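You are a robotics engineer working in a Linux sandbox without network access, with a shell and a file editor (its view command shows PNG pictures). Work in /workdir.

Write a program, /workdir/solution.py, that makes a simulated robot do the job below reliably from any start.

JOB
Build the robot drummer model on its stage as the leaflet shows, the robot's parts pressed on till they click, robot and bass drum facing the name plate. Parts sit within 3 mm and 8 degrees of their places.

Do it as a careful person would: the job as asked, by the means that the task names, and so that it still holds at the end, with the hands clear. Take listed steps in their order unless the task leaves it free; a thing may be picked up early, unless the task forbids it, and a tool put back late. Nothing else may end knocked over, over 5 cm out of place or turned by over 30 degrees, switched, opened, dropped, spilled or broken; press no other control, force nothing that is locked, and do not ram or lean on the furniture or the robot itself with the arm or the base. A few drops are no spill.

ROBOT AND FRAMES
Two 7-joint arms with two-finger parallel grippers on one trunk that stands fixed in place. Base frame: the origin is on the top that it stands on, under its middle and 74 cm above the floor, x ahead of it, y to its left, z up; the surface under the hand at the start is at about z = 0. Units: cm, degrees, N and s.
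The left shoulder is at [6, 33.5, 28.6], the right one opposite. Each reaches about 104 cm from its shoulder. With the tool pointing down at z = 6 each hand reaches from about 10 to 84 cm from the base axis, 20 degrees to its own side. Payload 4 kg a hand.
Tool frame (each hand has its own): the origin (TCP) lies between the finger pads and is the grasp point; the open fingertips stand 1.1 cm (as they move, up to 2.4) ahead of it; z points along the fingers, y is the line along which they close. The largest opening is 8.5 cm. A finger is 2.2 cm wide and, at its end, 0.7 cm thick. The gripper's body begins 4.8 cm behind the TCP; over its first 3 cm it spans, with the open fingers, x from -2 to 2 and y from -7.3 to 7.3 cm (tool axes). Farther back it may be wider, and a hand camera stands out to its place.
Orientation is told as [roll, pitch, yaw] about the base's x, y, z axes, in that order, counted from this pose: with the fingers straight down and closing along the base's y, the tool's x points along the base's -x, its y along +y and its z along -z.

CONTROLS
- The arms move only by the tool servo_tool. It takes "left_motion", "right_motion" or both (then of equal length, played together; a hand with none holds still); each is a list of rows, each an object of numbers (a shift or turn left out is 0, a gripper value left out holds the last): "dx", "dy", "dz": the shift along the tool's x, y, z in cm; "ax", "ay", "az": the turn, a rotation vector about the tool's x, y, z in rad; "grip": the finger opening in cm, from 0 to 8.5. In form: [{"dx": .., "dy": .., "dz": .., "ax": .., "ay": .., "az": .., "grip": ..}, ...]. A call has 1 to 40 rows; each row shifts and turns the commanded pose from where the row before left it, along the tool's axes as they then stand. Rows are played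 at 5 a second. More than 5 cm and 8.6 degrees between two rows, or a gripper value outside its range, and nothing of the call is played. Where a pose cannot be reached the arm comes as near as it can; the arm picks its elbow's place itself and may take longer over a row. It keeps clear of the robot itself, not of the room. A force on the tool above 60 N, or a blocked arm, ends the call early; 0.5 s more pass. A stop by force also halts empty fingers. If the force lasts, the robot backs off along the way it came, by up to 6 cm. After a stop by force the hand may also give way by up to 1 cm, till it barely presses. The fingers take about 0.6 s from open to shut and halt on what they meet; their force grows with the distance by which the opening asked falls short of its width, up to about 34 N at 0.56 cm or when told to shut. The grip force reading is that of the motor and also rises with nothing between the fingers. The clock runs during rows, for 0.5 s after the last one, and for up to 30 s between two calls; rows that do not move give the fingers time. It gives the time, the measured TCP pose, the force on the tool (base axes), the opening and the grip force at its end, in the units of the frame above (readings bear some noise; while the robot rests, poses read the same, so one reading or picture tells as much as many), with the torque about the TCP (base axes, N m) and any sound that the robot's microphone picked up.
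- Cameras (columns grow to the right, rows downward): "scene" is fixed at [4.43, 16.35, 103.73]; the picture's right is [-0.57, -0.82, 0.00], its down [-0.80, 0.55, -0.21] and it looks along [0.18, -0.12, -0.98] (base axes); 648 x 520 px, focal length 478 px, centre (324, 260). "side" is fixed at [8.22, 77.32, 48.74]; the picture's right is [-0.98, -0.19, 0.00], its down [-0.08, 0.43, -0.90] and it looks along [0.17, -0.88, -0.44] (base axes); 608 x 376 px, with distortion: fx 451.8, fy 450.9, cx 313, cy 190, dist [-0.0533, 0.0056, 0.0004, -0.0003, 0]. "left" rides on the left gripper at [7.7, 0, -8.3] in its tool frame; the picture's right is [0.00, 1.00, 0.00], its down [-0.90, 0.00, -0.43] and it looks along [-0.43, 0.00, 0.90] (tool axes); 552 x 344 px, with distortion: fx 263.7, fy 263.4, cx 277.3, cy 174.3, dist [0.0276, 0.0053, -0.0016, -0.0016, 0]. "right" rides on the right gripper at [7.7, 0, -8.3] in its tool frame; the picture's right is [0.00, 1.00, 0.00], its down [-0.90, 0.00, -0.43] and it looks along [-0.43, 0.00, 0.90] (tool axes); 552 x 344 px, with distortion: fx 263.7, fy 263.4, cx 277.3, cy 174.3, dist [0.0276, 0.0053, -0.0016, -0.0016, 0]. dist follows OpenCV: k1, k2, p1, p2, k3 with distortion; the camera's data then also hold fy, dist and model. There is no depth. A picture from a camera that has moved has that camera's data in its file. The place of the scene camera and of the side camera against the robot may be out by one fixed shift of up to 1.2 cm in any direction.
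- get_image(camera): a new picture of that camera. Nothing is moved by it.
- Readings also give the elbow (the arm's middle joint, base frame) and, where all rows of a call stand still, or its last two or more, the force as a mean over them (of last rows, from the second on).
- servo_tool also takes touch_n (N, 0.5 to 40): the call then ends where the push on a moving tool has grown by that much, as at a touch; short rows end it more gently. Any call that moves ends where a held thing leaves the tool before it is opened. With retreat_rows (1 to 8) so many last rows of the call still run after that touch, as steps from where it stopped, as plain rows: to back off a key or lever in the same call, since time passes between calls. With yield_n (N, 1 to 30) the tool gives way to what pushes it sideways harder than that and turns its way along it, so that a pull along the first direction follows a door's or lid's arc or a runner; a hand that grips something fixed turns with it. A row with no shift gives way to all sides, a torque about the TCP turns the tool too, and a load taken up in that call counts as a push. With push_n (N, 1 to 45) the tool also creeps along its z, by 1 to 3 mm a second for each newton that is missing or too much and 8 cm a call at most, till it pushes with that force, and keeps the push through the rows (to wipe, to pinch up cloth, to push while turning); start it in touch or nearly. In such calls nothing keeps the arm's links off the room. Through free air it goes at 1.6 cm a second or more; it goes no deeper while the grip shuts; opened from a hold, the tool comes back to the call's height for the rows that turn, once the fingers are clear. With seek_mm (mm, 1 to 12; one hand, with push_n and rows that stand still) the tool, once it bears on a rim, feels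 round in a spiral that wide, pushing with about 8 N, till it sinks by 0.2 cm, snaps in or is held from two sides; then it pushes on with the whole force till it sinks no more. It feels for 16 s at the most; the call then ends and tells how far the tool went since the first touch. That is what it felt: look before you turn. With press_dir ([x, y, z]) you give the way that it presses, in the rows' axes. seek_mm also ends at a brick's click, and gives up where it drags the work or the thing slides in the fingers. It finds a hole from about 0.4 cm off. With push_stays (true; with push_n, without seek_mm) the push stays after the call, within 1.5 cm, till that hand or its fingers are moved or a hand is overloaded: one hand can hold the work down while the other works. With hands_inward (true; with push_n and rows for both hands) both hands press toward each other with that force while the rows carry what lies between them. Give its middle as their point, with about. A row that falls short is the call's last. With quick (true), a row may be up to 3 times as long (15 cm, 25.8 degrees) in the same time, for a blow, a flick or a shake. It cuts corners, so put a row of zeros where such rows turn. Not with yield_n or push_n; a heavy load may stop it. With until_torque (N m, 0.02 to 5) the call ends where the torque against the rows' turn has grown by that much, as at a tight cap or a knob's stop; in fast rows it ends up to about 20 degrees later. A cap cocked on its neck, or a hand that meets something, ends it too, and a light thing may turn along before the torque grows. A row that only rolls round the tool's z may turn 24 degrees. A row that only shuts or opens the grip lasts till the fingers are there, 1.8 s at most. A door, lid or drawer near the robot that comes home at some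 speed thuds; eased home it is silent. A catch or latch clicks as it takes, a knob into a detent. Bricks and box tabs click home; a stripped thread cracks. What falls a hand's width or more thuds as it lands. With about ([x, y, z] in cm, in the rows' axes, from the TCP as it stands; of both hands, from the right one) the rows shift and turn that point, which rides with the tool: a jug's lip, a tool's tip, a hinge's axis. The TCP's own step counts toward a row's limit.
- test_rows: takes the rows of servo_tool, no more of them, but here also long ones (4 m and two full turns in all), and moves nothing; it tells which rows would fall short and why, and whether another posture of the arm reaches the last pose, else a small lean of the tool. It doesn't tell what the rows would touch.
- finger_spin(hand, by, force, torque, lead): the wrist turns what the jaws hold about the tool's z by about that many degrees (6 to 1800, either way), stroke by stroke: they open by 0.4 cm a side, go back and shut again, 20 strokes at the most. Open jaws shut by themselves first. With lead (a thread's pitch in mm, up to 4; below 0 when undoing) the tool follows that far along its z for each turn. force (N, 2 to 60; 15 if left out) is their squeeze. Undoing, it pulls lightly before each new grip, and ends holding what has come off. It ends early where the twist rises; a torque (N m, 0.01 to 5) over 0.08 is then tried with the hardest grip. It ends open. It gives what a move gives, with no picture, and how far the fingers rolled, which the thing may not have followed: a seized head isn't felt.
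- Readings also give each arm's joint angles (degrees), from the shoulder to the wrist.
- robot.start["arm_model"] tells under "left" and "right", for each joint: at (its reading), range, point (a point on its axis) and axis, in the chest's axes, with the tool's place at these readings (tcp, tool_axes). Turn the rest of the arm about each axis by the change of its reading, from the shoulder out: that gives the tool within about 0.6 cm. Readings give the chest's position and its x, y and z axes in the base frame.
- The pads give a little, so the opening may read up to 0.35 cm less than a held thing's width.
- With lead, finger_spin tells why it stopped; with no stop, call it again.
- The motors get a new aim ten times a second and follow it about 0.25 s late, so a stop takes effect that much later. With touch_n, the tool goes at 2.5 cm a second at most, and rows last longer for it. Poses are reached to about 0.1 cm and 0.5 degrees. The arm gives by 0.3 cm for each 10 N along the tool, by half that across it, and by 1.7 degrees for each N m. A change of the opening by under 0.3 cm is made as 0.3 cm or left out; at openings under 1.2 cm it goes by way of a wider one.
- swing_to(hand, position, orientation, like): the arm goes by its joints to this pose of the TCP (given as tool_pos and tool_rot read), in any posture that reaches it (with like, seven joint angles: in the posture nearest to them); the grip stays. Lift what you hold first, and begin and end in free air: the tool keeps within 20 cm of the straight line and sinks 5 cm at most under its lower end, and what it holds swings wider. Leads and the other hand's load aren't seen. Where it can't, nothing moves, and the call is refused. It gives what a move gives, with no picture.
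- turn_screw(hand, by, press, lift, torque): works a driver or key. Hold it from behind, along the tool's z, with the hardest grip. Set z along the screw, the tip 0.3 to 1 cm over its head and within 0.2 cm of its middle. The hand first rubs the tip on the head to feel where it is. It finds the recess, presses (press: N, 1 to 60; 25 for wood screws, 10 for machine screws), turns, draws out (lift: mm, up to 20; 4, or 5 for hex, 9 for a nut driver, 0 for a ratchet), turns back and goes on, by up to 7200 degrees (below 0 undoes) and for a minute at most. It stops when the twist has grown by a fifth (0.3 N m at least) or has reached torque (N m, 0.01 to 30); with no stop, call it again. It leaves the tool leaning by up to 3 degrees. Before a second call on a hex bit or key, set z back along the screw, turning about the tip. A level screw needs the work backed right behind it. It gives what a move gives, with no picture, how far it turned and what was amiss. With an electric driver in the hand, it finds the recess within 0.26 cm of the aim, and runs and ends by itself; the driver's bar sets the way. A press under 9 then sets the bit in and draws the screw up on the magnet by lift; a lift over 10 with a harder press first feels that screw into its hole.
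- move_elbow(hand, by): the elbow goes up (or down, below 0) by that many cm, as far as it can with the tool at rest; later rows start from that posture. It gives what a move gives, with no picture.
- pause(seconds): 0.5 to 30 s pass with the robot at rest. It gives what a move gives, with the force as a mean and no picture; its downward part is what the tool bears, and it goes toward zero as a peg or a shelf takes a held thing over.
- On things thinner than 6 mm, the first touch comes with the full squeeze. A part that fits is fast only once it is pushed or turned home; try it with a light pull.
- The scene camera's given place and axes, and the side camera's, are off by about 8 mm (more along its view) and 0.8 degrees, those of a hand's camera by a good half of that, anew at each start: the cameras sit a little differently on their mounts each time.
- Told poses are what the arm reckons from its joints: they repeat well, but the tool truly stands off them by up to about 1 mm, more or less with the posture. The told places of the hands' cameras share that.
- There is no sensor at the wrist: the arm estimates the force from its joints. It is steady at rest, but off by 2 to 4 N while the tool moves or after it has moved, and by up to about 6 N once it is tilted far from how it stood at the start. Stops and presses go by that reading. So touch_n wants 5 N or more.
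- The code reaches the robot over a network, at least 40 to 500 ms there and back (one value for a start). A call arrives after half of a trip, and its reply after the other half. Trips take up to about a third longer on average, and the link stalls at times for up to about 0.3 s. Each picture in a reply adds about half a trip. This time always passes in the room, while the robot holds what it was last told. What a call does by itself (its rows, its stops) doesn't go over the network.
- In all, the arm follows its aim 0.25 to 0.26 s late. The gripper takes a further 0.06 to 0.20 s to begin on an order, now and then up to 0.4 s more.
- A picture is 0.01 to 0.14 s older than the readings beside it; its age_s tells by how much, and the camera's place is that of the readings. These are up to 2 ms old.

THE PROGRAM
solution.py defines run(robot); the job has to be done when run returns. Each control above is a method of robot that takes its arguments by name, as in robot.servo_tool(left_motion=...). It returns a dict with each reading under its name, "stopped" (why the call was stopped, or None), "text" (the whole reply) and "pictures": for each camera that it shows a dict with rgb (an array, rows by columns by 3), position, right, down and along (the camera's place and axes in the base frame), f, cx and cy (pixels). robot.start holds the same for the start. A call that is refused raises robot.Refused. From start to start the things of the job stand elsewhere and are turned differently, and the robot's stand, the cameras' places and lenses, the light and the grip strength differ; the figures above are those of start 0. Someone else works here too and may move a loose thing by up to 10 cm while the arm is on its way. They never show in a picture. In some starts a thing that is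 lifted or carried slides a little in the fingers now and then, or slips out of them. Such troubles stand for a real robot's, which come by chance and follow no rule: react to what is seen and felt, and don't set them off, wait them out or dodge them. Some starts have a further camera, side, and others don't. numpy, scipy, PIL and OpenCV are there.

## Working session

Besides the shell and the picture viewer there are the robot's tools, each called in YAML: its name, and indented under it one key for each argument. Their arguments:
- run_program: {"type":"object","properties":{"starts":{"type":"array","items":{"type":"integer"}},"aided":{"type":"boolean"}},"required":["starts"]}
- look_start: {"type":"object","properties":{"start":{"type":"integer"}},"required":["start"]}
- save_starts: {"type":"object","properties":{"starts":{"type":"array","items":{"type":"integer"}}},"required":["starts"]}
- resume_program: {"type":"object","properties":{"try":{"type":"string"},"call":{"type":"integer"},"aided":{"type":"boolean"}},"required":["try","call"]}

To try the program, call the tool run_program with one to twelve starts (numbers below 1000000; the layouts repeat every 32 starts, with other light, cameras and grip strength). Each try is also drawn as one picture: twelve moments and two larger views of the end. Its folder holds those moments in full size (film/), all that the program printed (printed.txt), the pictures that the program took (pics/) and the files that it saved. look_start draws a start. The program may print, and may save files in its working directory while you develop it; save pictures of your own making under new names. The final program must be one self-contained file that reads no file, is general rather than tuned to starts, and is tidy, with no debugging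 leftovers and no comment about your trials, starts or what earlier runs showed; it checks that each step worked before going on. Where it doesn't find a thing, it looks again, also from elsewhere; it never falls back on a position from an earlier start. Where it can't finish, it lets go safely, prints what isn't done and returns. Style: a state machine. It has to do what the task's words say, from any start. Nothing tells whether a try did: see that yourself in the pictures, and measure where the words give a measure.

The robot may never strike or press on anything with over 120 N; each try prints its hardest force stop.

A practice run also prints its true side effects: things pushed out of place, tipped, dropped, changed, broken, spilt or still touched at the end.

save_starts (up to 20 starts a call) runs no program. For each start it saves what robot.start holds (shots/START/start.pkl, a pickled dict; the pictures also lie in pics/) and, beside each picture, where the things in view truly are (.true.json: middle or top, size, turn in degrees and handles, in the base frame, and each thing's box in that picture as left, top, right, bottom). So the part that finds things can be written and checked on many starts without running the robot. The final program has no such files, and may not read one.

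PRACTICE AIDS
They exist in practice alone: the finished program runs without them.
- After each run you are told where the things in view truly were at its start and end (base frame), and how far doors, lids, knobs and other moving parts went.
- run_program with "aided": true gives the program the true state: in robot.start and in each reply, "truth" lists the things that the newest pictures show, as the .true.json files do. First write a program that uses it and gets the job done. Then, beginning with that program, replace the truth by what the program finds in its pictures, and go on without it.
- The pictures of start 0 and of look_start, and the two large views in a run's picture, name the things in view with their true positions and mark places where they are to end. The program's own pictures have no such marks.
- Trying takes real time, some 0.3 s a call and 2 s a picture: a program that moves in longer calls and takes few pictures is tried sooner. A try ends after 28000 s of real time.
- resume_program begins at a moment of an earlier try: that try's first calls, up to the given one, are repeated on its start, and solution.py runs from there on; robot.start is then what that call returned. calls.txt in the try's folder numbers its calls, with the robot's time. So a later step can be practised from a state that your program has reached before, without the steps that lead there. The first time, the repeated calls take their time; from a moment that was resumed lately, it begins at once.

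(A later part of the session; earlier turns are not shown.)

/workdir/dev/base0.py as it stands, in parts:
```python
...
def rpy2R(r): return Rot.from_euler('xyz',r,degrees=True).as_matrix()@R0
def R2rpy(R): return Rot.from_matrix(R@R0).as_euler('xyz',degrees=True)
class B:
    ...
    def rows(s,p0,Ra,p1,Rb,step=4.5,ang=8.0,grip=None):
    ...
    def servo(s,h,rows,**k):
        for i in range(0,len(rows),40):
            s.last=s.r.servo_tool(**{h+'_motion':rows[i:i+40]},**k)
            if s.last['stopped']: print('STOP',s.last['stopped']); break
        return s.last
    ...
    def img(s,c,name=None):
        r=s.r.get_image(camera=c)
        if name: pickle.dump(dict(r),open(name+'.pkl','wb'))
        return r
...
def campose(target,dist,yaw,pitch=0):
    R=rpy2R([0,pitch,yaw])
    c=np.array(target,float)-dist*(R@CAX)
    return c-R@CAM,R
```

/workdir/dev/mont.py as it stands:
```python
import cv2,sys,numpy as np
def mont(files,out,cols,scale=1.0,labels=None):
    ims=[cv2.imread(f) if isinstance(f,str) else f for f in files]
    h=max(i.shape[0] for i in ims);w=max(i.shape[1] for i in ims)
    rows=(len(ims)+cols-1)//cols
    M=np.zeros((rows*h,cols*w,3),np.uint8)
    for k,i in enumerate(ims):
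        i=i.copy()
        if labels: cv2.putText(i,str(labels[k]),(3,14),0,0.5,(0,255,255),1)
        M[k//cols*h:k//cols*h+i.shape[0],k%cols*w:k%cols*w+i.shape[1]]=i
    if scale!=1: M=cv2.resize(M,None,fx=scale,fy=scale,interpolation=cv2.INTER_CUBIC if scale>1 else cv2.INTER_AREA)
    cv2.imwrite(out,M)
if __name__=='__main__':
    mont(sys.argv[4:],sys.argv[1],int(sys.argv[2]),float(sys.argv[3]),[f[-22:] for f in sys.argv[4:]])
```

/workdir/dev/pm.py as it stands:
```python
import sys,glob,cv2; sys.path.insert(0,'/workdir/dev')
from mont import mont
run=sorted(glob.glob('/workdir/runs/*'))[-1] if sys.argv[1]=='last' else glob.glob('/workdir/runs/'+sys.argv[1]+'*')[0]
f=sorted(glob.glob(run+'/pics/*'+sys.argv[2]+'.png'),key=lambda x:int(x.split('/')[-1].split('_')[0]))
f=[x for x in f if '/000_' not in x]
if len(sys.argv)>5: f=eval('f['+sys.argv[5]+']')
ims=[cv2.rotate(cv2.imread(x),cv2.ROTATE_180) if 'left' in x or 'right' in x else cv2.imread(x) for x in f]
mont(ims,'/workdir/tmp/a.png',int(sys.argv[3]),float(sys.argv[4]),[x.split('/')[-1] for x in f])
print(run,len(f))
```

View /workdir/tmp/a.png

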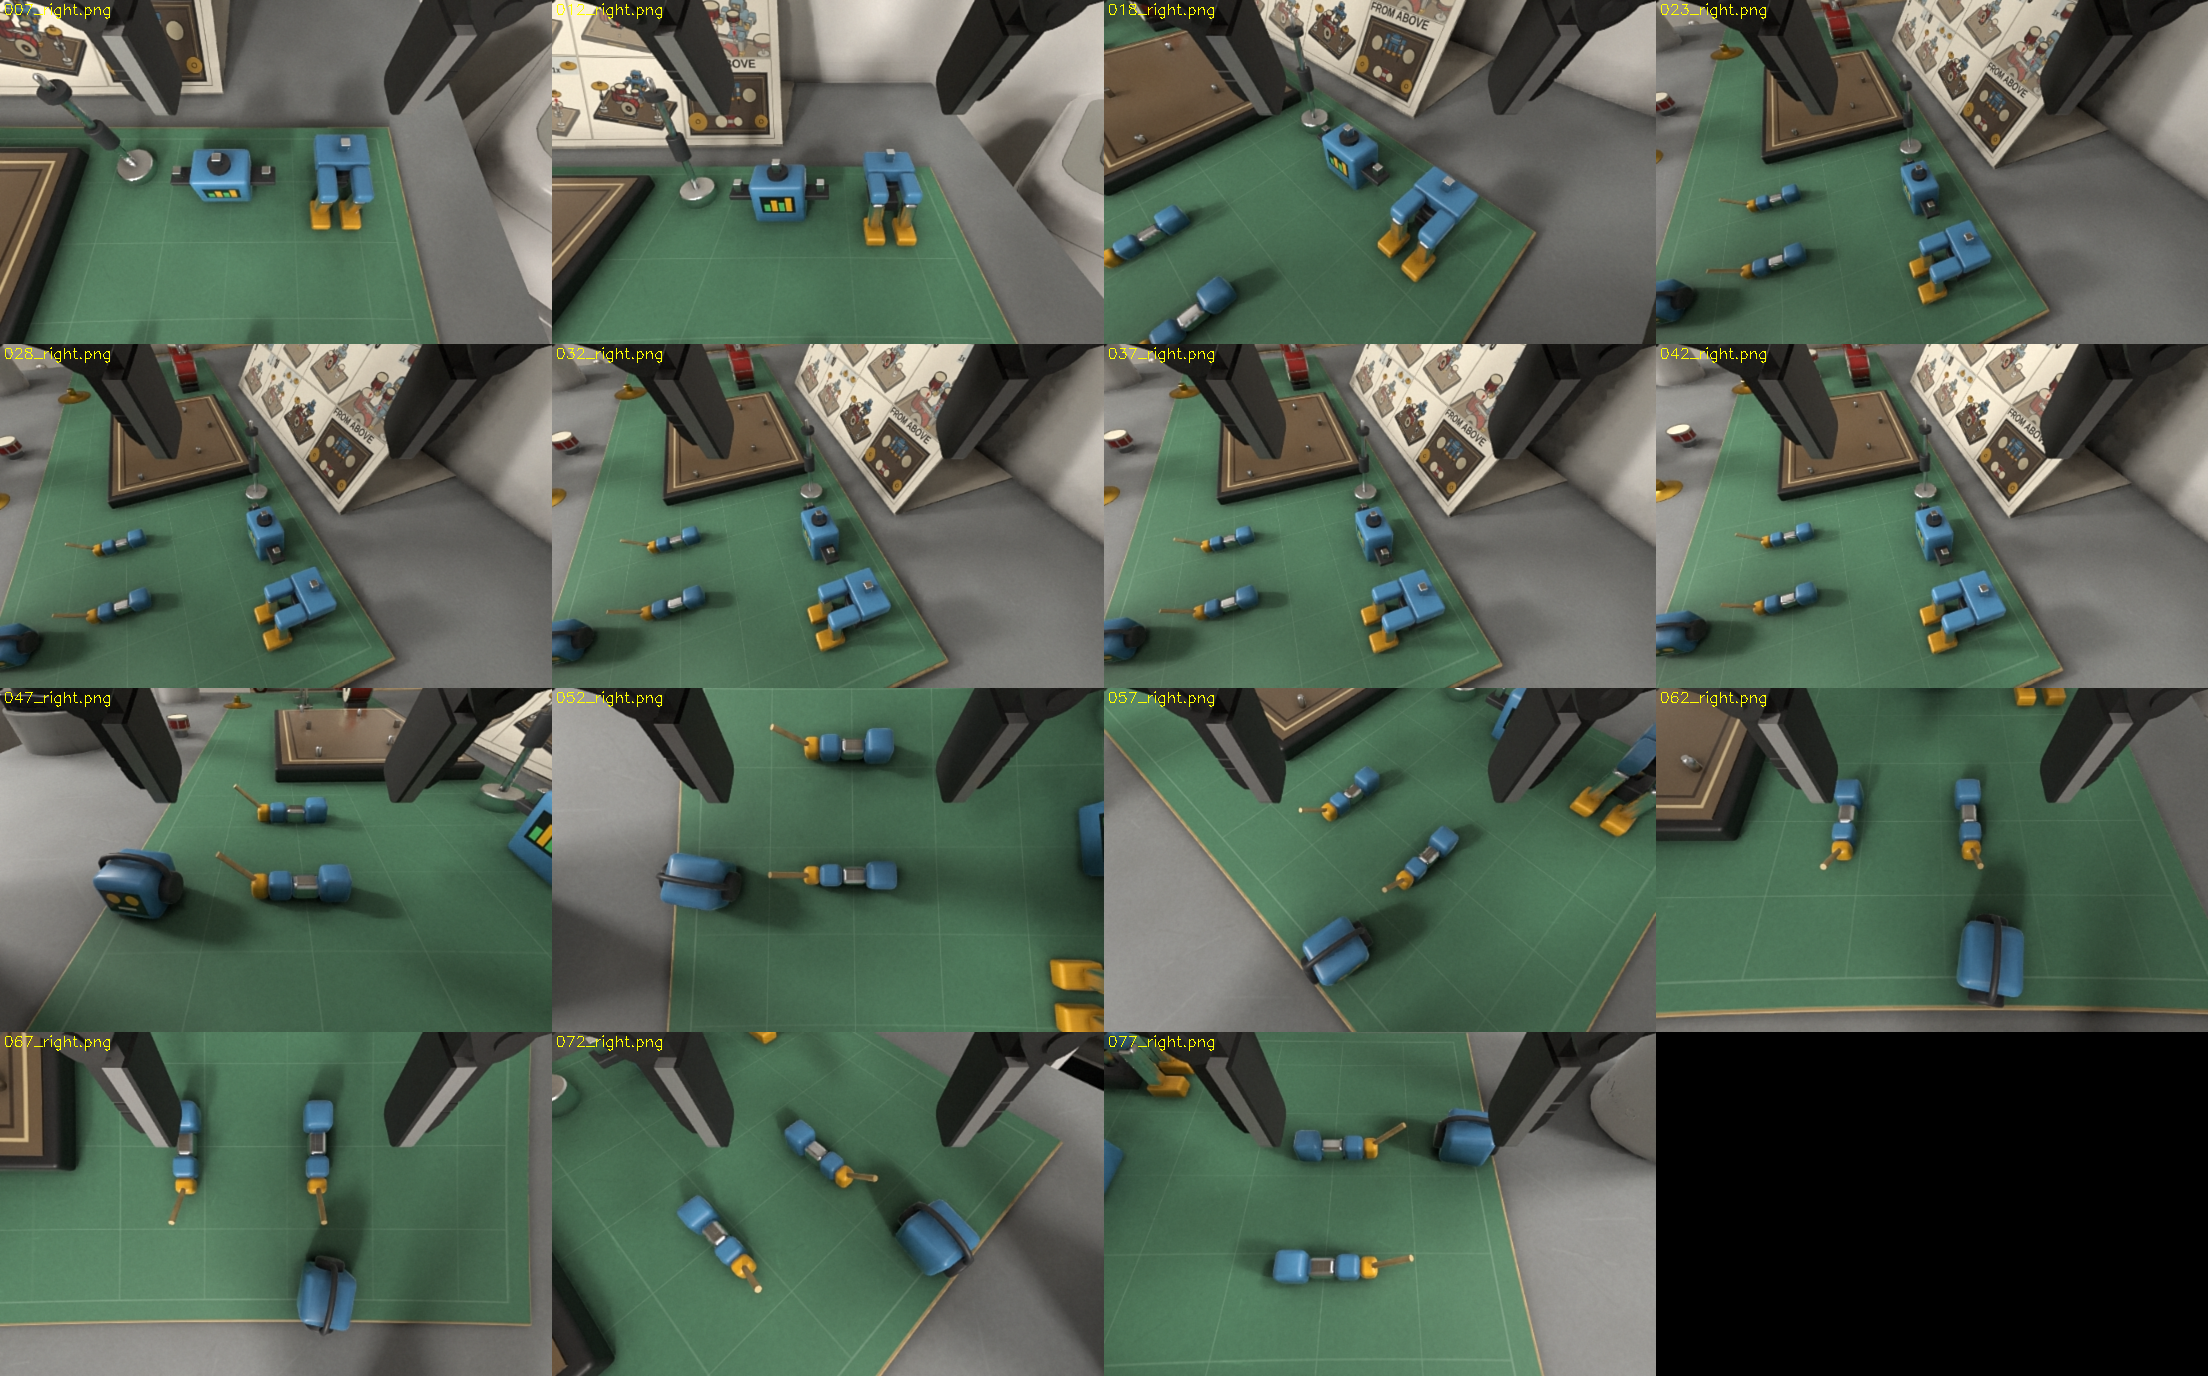

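```bash
cd /workdir; grep -v wall runs/005_start14/printed.txt | sed -n 20,55p | cut -c1-170; python3 - <<'E'
import pickle,numpy as np
np.set_printoptions(precision=3,suppress=True)
for s in (0,14,5):
  d=pickle.load(open(f'shots/{s}/start.pkl','rb'))
  for h in ('left','right'):
    m=d['arm_model'][h]
    # undo the readings
    from scipy.spatial.transform import Rotation as R
    P=np.array(m['point']);A=np.array(m['axis']);t=np.array(m['tcp']);T=np.array(m['tool_axes'])
    for i in range(7):
        r=R.from_rotvec(-np.radians(m['at'][i])*A[i]/np.linalg.norm(A[i]))
        P[i+1:]=r.apply(P[i+1:]-P[i])+P[i];A[i+1:]=r.apply(A[i+1:]);t=r.apply(t-P[i])+P[i];T=r.apply(T)
    if s==0: print(h);print(np.c_[P,A]);print(T)
    print(t)
E
```

```text
chest position: [0.01, 0.0, 28.59]
chest axes: [[1.0, 0.0, 0.0], [0.0, 1.0, 0.0], [0.0, 0.0, 1.0]]
right t 3.7 [ 35 -25  25] err [-0.11  0.    0.03] aerr 0.33 F [2.0, 0.6, -0.6] w 8.53 J [-34.5, 6.6, -53.9, 113.8, 6.1, 62.2, 157.9]
right t 5.0 [ 34.89 -25.    20.  ] err [ 0.07  0.01 -0.06] aerr 0.41 F [0.6, -0.2, 0.5] w 8.53 J [-29.2, 13.1, -51.9, 119.5, 12.7, 53.1, 150.2]
right t 7.2 [ 43.02 -31.    20.  ] err [-0.    0.07  0.06] aerr 0.00 F [-0.2, 0.1, -0.2] w 8.53 J [-32.4, 22.3, -47.0, 108.3, 19.2, 57.6, 157.0]
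right t 9.3 [ 43.02 -31.    13.85] err [ 0.02 -0.11  0.  ] aerr 0.10 F [2.1, 0.9, 0.7] w 8.53 J [-28.4, 28.3, -42.6, 114.0, 25.7, 47.4, 151.3]
right t 11.2 [ 43.04 -31.11  20.  ] err [0.04 0.   0.  ] aerr 0.14 F [0.1, -0.2, -1.0] w 8.53 J [-32.9, 22.5, -47.4, 108.3, 19.5, 57.5, 157.0]
right t 13.4 [ 38.56 -31.    20.  ] err [-0.01  0.03 -0.03] aerr 0.43 F [1.0, -0.1, 0.9] w 8.53 J [-27.5, -2.8, -31.4, 138.4, 1.4, 18.9, 174.9]
right t 15.6 [ 38.56 -31.    13.45] err [-0.05  0.02  0.89] aerr 0.22 F [-1.1, 0.5, 0.0] w 8.53 J [-9.7, 7.9, -17.1, 145.0, 61.2, 5.9, 113.4]
right t 18.9 [ 38.51 -30.98  20.  ] err [ 0.05 -0.01  0.01] aerr 0.10 F [-1.2, -1.0, -1.8] w 8.53 J [-27.9, -2.8, -31.6, 138.0, 0.9, 19.6, 175.3]
right t 25.2 [ 41.1 -33.4  20. ] err [-0.03 -0.03 -0.02] aerr 0.43 F [-0.4, 0.9, 0.3] w 8.53 J [107.6, -52.9, 75.1, 123.6, 53.5, 65.5, 171.2]
right t 26.5 [ 41.1  -33.4   14.18] err [-0.06  0.04 -0.09] aerr 0.12 F [0.2, -0.2, -0.3] w 8.53 J [111.8, -58.9, 81.9, 129.4, 65.0, 62.0, 163.4]
right t 28.3 [ 41.04 -33.36  20.  ] err [0.02 0.   0.06] aerr 0.32 F [-1.1, 0.3, -1.4] w 8.53 J [109.9, -57.6, 71.1, 123.7, 56.9, 71.3, 166.3]
right t 30.5 [ 43.5  -37.19  20.  ] err [-1.21  1.9   0.04] aerr 21.91 F [-1.2, 0.8, 0.0] w 8.53 J [129.4, -92.6, 40.6, 115.6, 67.5, 117.5, 175.3]
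right t 31.6 [ 43.5  -37.19  13.85] err [-1.34  1.99  6.06] aerr 21.81 F [0.8, 0.1, 0.4] w 8.53 J [129.4, -92.8, 40.7, 116.0, 67.5, 117.2, 175.1]
right t 33.4 [ 42.16 -35.2   20.  ] err [0.01 0.   0.01] aerr 0.14 F [1.1, 0.4, 0.2] w 8.53 J [129.4, -92.6, 40.7, 115.8, 67.4, 117.2, 175.1]
right t 34.5 [ 45.33 -34.83  20.  ] err [-3.17 -0.26  0.01] aerr 66.62 F [0.7, -0.2, 0.1] w 8.53 J [129.5, -92.6, 40.7, 115.8, 67.3, 117.3, 175.4]
right t 35.6 [ 45.33 -34.83  14.45] err [-3.17 -0.16  5.56] aerr 66.54 F [0.7, -0.4, 0.1] w 8.53 J [129.6, -92.6, 40.7, 115.8, 67.3, 117.2, 175.3]
right t 37.4 [ 42.16 -34.99  20.  ] err [ 0.   -0.01  0.01] aerr 0.10 F [0.7, -0.4, 0.0] w 8.53 J [129.6, -92.6, 40.7, 115.8, 67.3, 117.2, 175.3]
right t 38.5 [ 46.09 -31.    20.  ] err [-4.06 -3.91  0.03] aerr 110.87 F [0.9, -0.6, 0.1] w 8.53 J [129.9, -92.3, 40.9, 116.1, 67.2, 117.3, 175.3]
right t 39.6 [ 46.09 -31.    14.45] err [-4.08 -3.76  5.5 ] aerr 110.38 F [0.8, -0.9, 0.2] w 8.53 J [130.1, -92.4, 40.9, 116.1, 67.2, 117.2, 175.6]
right t 41.3 [ 42.01 -34.76  20.  ] err [ 0.01 -0.01 -0.04] aerr 0.00 F [0.8, -0.9, 0.0] w 8.53 J [130.0, -92.3, 40.9, 116.1, 67.2, 117.2, 175.6]
right t 42.4 [ 28.47 -25.    20.  ] err [13.43 -9.67 -0.04] aerr 110.40 F [0.8, -0.5, 0.1] w 8.53 J [130.1, -92.3, 40.9, 116.3, 67.0, 117.1, 175.3]
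right t 43.5 [ 28.47 -25.     8.69] err [13.32 -9.58 11.26] aerr 109.91 F [0.5, -0.7, 0.3] w 8.53 J [130.0, -92.3, 40.7, 116.8, 67.0, 116.9, 175.5]
right t 45.2 [ 41.79 -34.58  20.  ] err [ 0.   -0.01 -0.05] aerr 0.10 F [0.5, -0.8, 0.3] w 8.53 J [130.0, -92.3, 40.7, 116.8, 67.0, 116.9, 175.5]
right t 46.3 [ 27.98 -26.78  20.  ] err [13.53 -7.65  0.05] aerr 64.20 F [1.4, -0.2, 0.1] w 8.53 J [130.1, -92.2, 40.5, 117.1, 66.4, 116.9, 175.7]
right t 47.4 [ 27.98 -26.78   7.88] err [13.25 -7.44 11.94] aerr 63.42 F [0.6, -0.4, -0.1] w 8.53 J [130.4, -92.2, 40.7, 117.7, 66.2, 116.8, 175.6]
right t 49.0 [ 41.23 -34.22  20.  ] err [ 0.04 -0.01  0.01] aerr 0.16 F [0.5, 0.2, -0.8] w 8.53 J [130.3, -92.0, 40.6, 117.5, 66.0, 116.8, 175.6]
right t 50.7 [ 28.2  -29.09  20.  ] err [-0.04 -0.02 -0.01] aerr 0.53 F [1.1, 0.6, 0.0] w 8.53 J [128.4, -91.5, 30.8, 134.0, 46.2, 105.2, 172.0]
right t 52.2 [ 28.2  -29.09   7.77] err [-0.14  0.15 -0.  ] aerr 0.62 F [1.3, 0.6, 2.1] w 8.53 J [129.0, -114.0, 38.2, 144.5, 61.0, 113.0, 175.2]
right t 54.3 [ 28.06 -28.94  20.  ] err [ 0.03 -0.04  0.03] aerr 0.50 F [-0.1, 1.6, -1.3] w 8.53 J [128.6, -91.8, 30.9, 133.7, 45.9, 105.2, 172.1]
right t 57.2 [ 28.2  -25.04  20.  ] err [ 0.02 -0.02 -0.02] aerr 0.43 F [0.3, -1.6, -0.3] w 8.53 J [161.5, -59.8, 69.4, 126.3, 46.6, 105.2, 156.8]
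right t 58.9 [ 28.2  -25.04   7.  ] err [-0.14 -0.02 -0.08] aerr 0.10 F [-0.1, -1.5, -1.4] w 8.53 J [168.1, -73.6, 87.9, 136.6, 65.9, 96.2, 146.5]
right t 60.9 [ 28.06 -25.06  20.  ] err [0.04 0.03 0.07] aerr 0.14 F [-0.9, -0.6, -2.0] w 8.53 J [161.6, -59.3, 69.8, 126.1, 46.3, 104.9, 157.0]
right t 63.3 [ 26.88 -27.12  20.  ] err [0.05 0.04 0.04] aerr 0.37 F [1.3, 1.5, -0.9] w 8.53 J [132.7, -56.9, 57.1, 133.6, 44.6, 87.6, 130.0]
right t 65.7 [ 26.88 -27.12   7.74] err [0.   0.05 2.44] aerr 0.20 F [-0.4, 1.2, -0.2] w 8.53 J [145.5, -77.1, 63.6, 145.0, 61.1, 93.8, 110.7]
left
[[  6.     33.    -12.83    0.      0.     -1.   ]
 [  5.998  33.54    0.      0.      1.      0.   ]
 [  5.994  34.173  21.045  -0.     -0.      1.   ]
 [  5.993  33.534  42.083  -0.      1.      0.   ]
 [  5.994  32.903  62.922  -0.      0.      1.   ]
 [  5.997  32.883  73.525  -0.      1.     -0.   ]
 [  6.     32.865  90.265  -0.      0.      1.   ]]
[[-1. -0. -0.]
 [ 0. -1.  0.]
 [-0.  0.  1.]]
[  6.006  32.857 104.475]
right
[[  6.    -33.    -12.83    0.      0.      1.   ]
 [  6.002 -33.54    0.     -0.      1.      0.   ]
 [  6.001 -34.172  21.038  -0.     -0.     -1.   ]
 [  6.    -33.53   42.08    0.      1.     -0.   ]
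 [  5.996 -32.895  62.919   0.     -0.     -1.   ]
 [  6.003 -32.873  73.515  -0.      1.     -0.   ]
 [  6.001 -32.858  90.255   0.     -0.     -1.   ]]
[[-1. -0. -0.]
 [ 0. -1.  0.]
 [-0.  0.  1.]]
[  5.995 -32.858 104.465]
[  5.997  32.859 104.462]
[  5.994 -32.859 104.461]
[  5.991  32.86  104.46 ]
[  5.995 -32.879 104.462]
```

View /workdir/runs/005_start14/film.png

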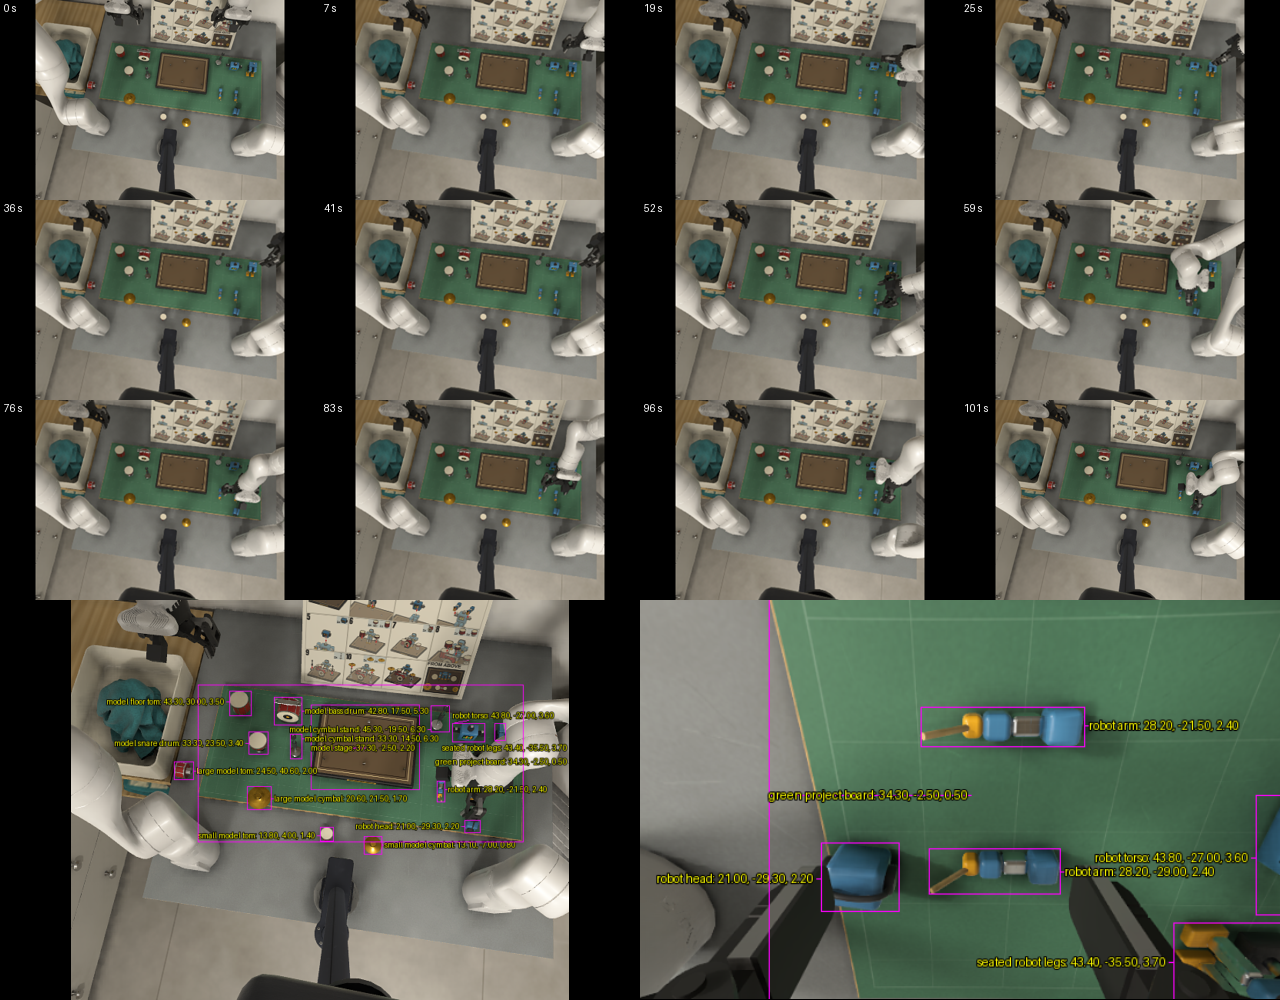

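```bash
cd /workdir; cat > dev/kin0.py <<'E'
def skew(a): return np.array([[0,-a[2],a[1]],[a[2],0,-a[0]],[-a[1],a[0],0]])
def pose(R=np.eye(3),p=(0,0,0)):
    T=np.eye(4);T[:3,:3]=R;T[:3,3]=p;return T
class Arm:
    def __init__(s,model,chest):
        P=np.array(model['point'])+chest;A=np.array(model['axis']);A/=np.linalg.norm(A,axis=1)[:,None]
        t=np.array(model['tcp'])+chest;T=Rot.from_matrix(np.array(model['tool_axes']).T).as_matrix()
        for i in range(7):
            r=Rot.from_rotvec(-np.radians(model['at'][i])*A[i])
            P[i+1:]=r.apply(P[i+1:]-P[i])+P[i];A[i+1:]=r.apply(A[i+1:]);t=r.apply(t-P[i])+P[i];T=r.as_matrix()@T
        s.P,s.A,s.t,s.T=P,A,t,T
        s.lim=np.radians(model['range']);s.K=[skew(a) for a in A]
        s.sh=np.array([P[0,0],P[0,1],P[1,2]]);s.l1=P[3,2]-P[1,2];s.l2=P[5,2]-P[3,2];s.l3=t[2]-P[5,2]
        s.sg=np.sign(A.sum(1))
    def fk(s,q):
        q=np.atleast_2d(q);n=len(q);R=np.tile(np.eye(3),(n,1,1));p=np.tile(s.P[0],(n,1));pts=[];ax=[]
        nxt=np.vstack([s.P[1:],s.t])
        for i in range(7):
            pts.append(p);ax.append(R@s.A[i]);K=s.K[i]
            R=R@(np.eye(3)+np.sin(q[:,i])[:,None,None]*K+(1-np.cos(q[:,i]))[:,None,None]*(K@K))
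            p=p+R@(nxt[i]-s.P[i])
        T=np.tile(np.eye(4),(n,1,1));T[:,:3,:3]=R@s.T;T[:,:3,3]=p
        return T,np.stack(pts,1),np.stack(ax,1)
    def refine(s,q,T,it=4):
        for _ in range(it):
            F,P,A=s.fk(q)
            e=np.concatenate([T[:,:3,3]-F[:,:3,3],30*Rot.from_matrix(T[:,:3,:3]@F[:,:3,:3].transpose(0,2,1)).as_rotvec()],1)
            J=np.concatenate([np.cross(A,F[:,None,:3,3]-P),30*A],2).transpose(0,2,1)
            q=q+(J.transpose(0,2,1)@np.linalg.solve(J@J.transpose(0,2,1)+0.5*np.eye(6),e[...,None]))[...,0]
        return q,np.linalg.norm(e,axis=1)
    def ik(s,T,swivels=np.radians([0,-20,20,-40,40,-60,60])):
        w=T[:3,3]-s.l3*T[:3,2]-s.sh;d=np.linalg.norm(w);u=w/d
        c=(d*d-s.l1**2-s.l2**2)/(2*s.l1*s.l2)
        if abs(c)>1: return np.zeros((0,7))
        q4=np.arccos(c);a=(s.l1**2-s.l2**2+d*d)/(2*d);h=np.sqrt(max(s.l1**2-a*a,0))
        up=np.array([0,0,1.])-u*u[2];up/=np.linalg.norm(up);side=np.cross(u,up);Q=[]
        for sw in swivels:
            e=a*u+h*(np.cos(sw)*up+np.sin(sw)*side);z=e/s.l1;y=np.cross(z,w);y/=np.linalg.norm(y)
            R3=np.c_[np.cross(y,z),y,z];R4=R3@Rot.from_euler('y',q4).as_matrix()
            a1=Rot.from_matrix(R3).as_euler('ZYZ');a2=Rot.from_matrix(R4.T@T[:3,:3]@s.T.T).as_euler('ZYZ')
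            for f1 in (a1,a1*[1,-1,1]+[np.pi,0,np.pi]):
                for f2 in (a2,a2*[1,-1,1]+[np.pi,0,np.pi]):
                    Q.append(np.r_[f1,q4,f2]*s.sg)
        Q=(np.array(Q)+np.pi)%(2*np.pi)-np.pi
        Q,e=s.refine(Q,np.tile(T,(len(Q),1,1)),5)
        m=np.minimum(Q-s.lim[:,0],s.lim[:,1]-Q)
        return Q[(e<0.2)&(m>np.radians([10,10,10,3,10,8,10])).all(1)]
class B2(B):
    def __init__(s,robot):
        B.__init__(s,robot); s.arm={h:Arm(robot.start['arm_model'][h],np.array(robot.start['chest position'])) for h in ('left','right')} if 'arm_model' in robot.start else pickle.load(open('/workdir/tmp/arms.pkl','rb'))
    def q(s,h): return np.radians(s.last[h+'_joint angles'])
    def best(s,h,p,R):
        Q=s.arm[h].ik(pose(R,p))
        if not len(Q): return None
        el=s.arm[h].fk(Q)[1][:,3,2]
        c=np.abs(Q-s.q(h)).sum(1)*0.3+(el.max()-el)*0.2+np.abs(Q[:,[0,2,4]]).sum(1)*0.3
        return Q[np.argmin(c)]
    def swing(s,h,p,R):
        R=np.array(R,float)
        if R.shape==(3,): R=rpy2R(R)
        q=s.best(h,p,R)
        if q is None: print('no ik',h,p); return False
        t=s.last['clock'];q0=s.q(h)
        try: s.last=s.r.swing_to(hand=h,position=[float(x) for x in p],orientation=[float(x) for x in R2rpy(R)],like=[float(x) for x in np.degrees(q)])
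        except s.r.Refused as e: print('refused',e); return False
        a,Q=s.pose(h)
        print('swing',h,'dt %.1f'%(s.last['clock']-t),'dq %.0f'%np.degrees(abs(q-q0).max()),np.round(p,1),'err',np.round(a-p,2),'aerr %.2f'%np.degrees(Rot.from_matrix(Q.T@R).magnitude()),'qerr',np.round(np.degrees(s.q(h)-q)),s.last['stopped'])
        return True
    def view(s,h,p,R,zs=22):
        if s.best(h,p,R) is None or s.best(h,[p[0],p[1],max(zs,p[2])],R) is None: print('skip',p); return
        a,Q=s.pose(h)
        if a[2]<zs-1: s.last=s.servo(h,s.rows(a,Q,np.array([a[0],a[1],zs]),Q))
        if not s.swing(h,[p[0],p[1],max(zs,p[2])],R): return
        if p[2]<zs:
            a,Q=s.pose(h); s.servo(h,s.rows(a,Q,p,R)+[{}]*2)
        return s.img(h)
E
cat dev/base0.py dev/kin0.py > solution.py; cat >> solution.py <<'E'
def run(robot):
    b=B2(robot)
    t0=time.time()
    b.swing('left',[40,40,30],[0,0,0])
    for tgt,d,yaw,pitch in [([37.3,-2.5,2.5],30,0,10),([37.3,-2.5,2.5],30,-90,10),([37.3,-2.5,2.5],30,180,10),([37.3,-2.5,2.5],30,90,10),([37.3,-2.5,2.5],22,0,-20),([37.3,-2.5,2.5],20,0,25),([40,-2.5,2.5],14,0,-20),([33,-2.5,2.5],14,0,-20)]:
        b.view('right',*campose(tgt,d,yaw,pitch))
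    b.swing('right',[40,-35,30],[0,0,0])
    for tgt,d,yaw,pitch in [([37.3,-2.5,2.5],30,0,10),([37.3,-2.5,2.5],30,-90,10),([37.3,-2.5,2.5],30,180,10),([37.3,-2.5,2.5],30,90,10),
        ([42.8,21,7],21,0,0),([42.8,19,6],22,180,-10),([39,22,6],23,-90,-10),([39,22,6],25,90,10),([24.5,40.6,2],15,180,10),([24.5,40.6,2],15,-90,10),([20.6,21.5,2],15,180,0),([13.6,-1,1],18,180,-10)]:
        b.view('left',*campose(tgt,d,yaw,pitch))
    print('wall',time.time()-t0)
    print(b.last['text'])
E
```

```text
(no output)
```

run_program:
  starts: [14]

```text
start 14: the program ran to its end; ended at 173 s after 60 calls; force stops 0; side effects: none; picture: runs/006_start14/film.png
truly, at the start (base frame, cm): model stage middle [37.3, -2.5, 2.2], turned -90.0 degrees; model bass drum middle [42.8, 17.5, 5.3], turned -90.0 degrees; small model tom middle [13.8, 4.0, 1.4], turned -123.0 degrees; large model tom middle [24.5, 40.6, 2.0], turned 179.0 degrees; model floor tom middle [43.3, 30.0, 3.5], turned -90.0 degrees; model snare drum middle [33.3, 23.5, 3.4], turned -90.0 degrees; model cymbal stand middle [33.3, 14.5, 6.3], turned -90.0 degrees; large model cymbal middle [20.6, 21.5, 1.7], turned 56.0 degrees; model cymbal stand middle [45.3, -19.5, 6.3], turned -90.0 degrees; small model cymbal middle [13.1, -7.0, 0.8], turned 16.0 degrees; seated robot legs middle [43.4, -35.5, 3.7], turned -90.0 degrees; robot torso middle [43.8, -27.0, 3.6], turned -90.0 degrees; robot arm middle [28.2, -21.5, 2.4], turned -90.0 degrees; robot arm middle [28.2, -29.0, 2.4], turned -90.0 degrees; robot head middle [21.0, -29.3, 2.2], turned -10.0 degrees; drummer leaflet middle [63.3, -4.4, 13.3], turned -89.0 degrees
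truly, at the end (base frame, cm): model stage middle [37.3, -2.5, 2.2], turned -90.0 degrees; model bass drum middle [42.8, 17.5, 5.3], turned -90.0 degrees; small model tom middle [13.8, 4.0, 1.4], turned -123.0 degrees; large model tom middle [24.5, 40.6, 2.0], turned 179.0 degrees; model floor tom middle [43.3, 30.0, 3.5], turned -90.0 degrees; model snare drum middle [33.3, 23.5, 3.4], turned -90.0 degrees; model cymbal stand middle [33.3, 14.5, 6.3], turned -90.0 degrees; large model cymbal middle [20.6, 21.5, 1.7], turned 56.0 degrees; model cymbal stand middle [45.3, -19.5, 6.3], turned -90.0 degrees; small model cymbal middle [13.1, -7.0, 0.8], turned 16.0 degrees; seated robot legs middle [43.4, -35.5, 3.7], turned -90.0 degrees; robot torso middle [43.8, -27.0, 3.6], turned -90.0 degrees; robot arm middle [28.2, -21.5, 2.4], turned -90.0 degrees; robot arm middle [28.2, -29.0, 2.4], turned -90.0 degrees; robot head middle [21.0, -29.3, 2.2], turned -10.0 degrees; green project board middle [34.3, -2.5, 0.5], turned -90.0 degrees
.19 qerr [-2.  0. -2. -0.  1.  0. -0.] None
swing right dt 3.5 dq 50 [40.6 -2.5 22. ] err [ 0.04 -0.01  0.02] aerr 0.10 qerr [-1.  0. -2. -0.  1. -0. -1.] None
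swing right dt 3.4 dq 46 [40.1 -2.5 22. ] err [-0.   -0.03  0.04] aerr 0.19 qerr [-0. -0. -0.  0.  0. -0. -0.] None
swing right dt 1.6 dq 13 [33.1 -2.5 22. ] err [-0.   -0.02  0.  ] aerr 0.10 qerr [-0.  0. -0.  0.  0. -0.  0.] None
swing right dt 7.5 dq 130 [ 40 -35  30] err [-0.05  0.   -0.01] aerr 0.30 qerr [-0. -0.  0.  0. -0. -0.  1.] None
swing left dt 6.2 dq 116 [35.4 -2.5 22. ] err [-0.03 -0.03  0.05] aerr 0.10 qerr [-2.  0. -4. -0.  2.  0. -2.] None
swing left dt 15.6 dq 279 [37.3 -0.6 22. ] err [ 0.03 -0.    0.04] aerr 0.24 qerr [ 1. -0.  2.  0. -1. -0.  1.] None
swing left dt 6.0 dq 86 [39.2 -2.5 22. ] err [0.02 0.02 0.04] aerr 0.21 qerr [-0. -0. -0.  0.  0. -0. -0.] None
swing left dt 7.0 dq 105 [37.3 -4.4 22. ] err [-0.02 -0.02  0.02] aerr 0.22 qerr [-2.  0. -2. -0.  2.  0. -1.] None
swing left dt 7.3 dq 114 [41.5 21.  22. ] err [ 0.03 -0.02 -0.07] aerr 0.47 qerr [-0. -0. -0.  0. -0. -0. -0.] None
swing left dt 10.0 dq 177 [46.5 19.  22. ] err [-0.01  0.    0.01] aerr 0.10 qerr [ 0.  0.  0.  0. -0. -0.  0.] None
swing left dt 4.5 dq 70 [39.  26.3 22. ] err [ 0.04 -0.04 -0.04] aerr 0.14 qerr [ 3.  0.  4.  0. -1.  0.  1.] None
swing left dt 9.7 dq 172 [39.  21.5 22. ] err [ 0.02  0.03 -0.01] aerr 0.21 qerr [-2.  0. -2. -0.  0. -0. -1.] None
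skip [22.36515635 40.6         6.94338949]
skip [24.5        38.46515635  6.94338949]
skip [19.356 21.5    7.239]
swing left dt 8.6 dq 148 [15. -1. 22.] err [-0.04  0.01 -0.07] aerr 0.28 qerr [-3.  0. -4.  0.  1. -0. -1.] None
wall 126.52706050872803
clock: 172.4
left_tool_pos: [15.07, -1.0, 8.88]
left_tool_rot: [-0.2, -9.9, -179.7]
left_contact_force: [0.0, 0.8, 0.8]
left_mean force: [0.22, 0.47, -0.21]
left_torque: [-0.16, -0.02, -0.04]
left_width: 8.53
left_gripper_force: 0.0
left_joint angles: [65.1, 28.2, -2.5, 118.8, -12.9, 37.8, -57.0]
left_elbow: [14.9, 15.19, 65.68]
right_tool_pos: [39.96, -34.99, 29.97]
right_tool_rot: [0.1, -0.1, 0.1]
right_contact_force: [0.8, 1.2, -2.1]
right_mean force: [0.8, 1.2, -2.11]
right_torque: [-0.26, 0.02, 0.0]
right_width: 8.53
right_gripper_force: 0.0
right_joint angles: [-61.3, 17.1, -72.9, 100.7, 16.8, 74.6, 164.7]
right_elbow: [10.79, -43.81, 69.0]
left joints allow a turn about the tool's z of: [310.0, -160.0]
chest position: [0.01, 0.0, 28.59]
chest axes: [[1.0, 0.0, 0.0], [0.0, 1.0, 0.0], [0.0, 0.0, 1.0]]
```

```bash
cd /workdir; python3 dev/pm.py last '' 4 1
```

```text
/workdir/runs/006_start14 17
```

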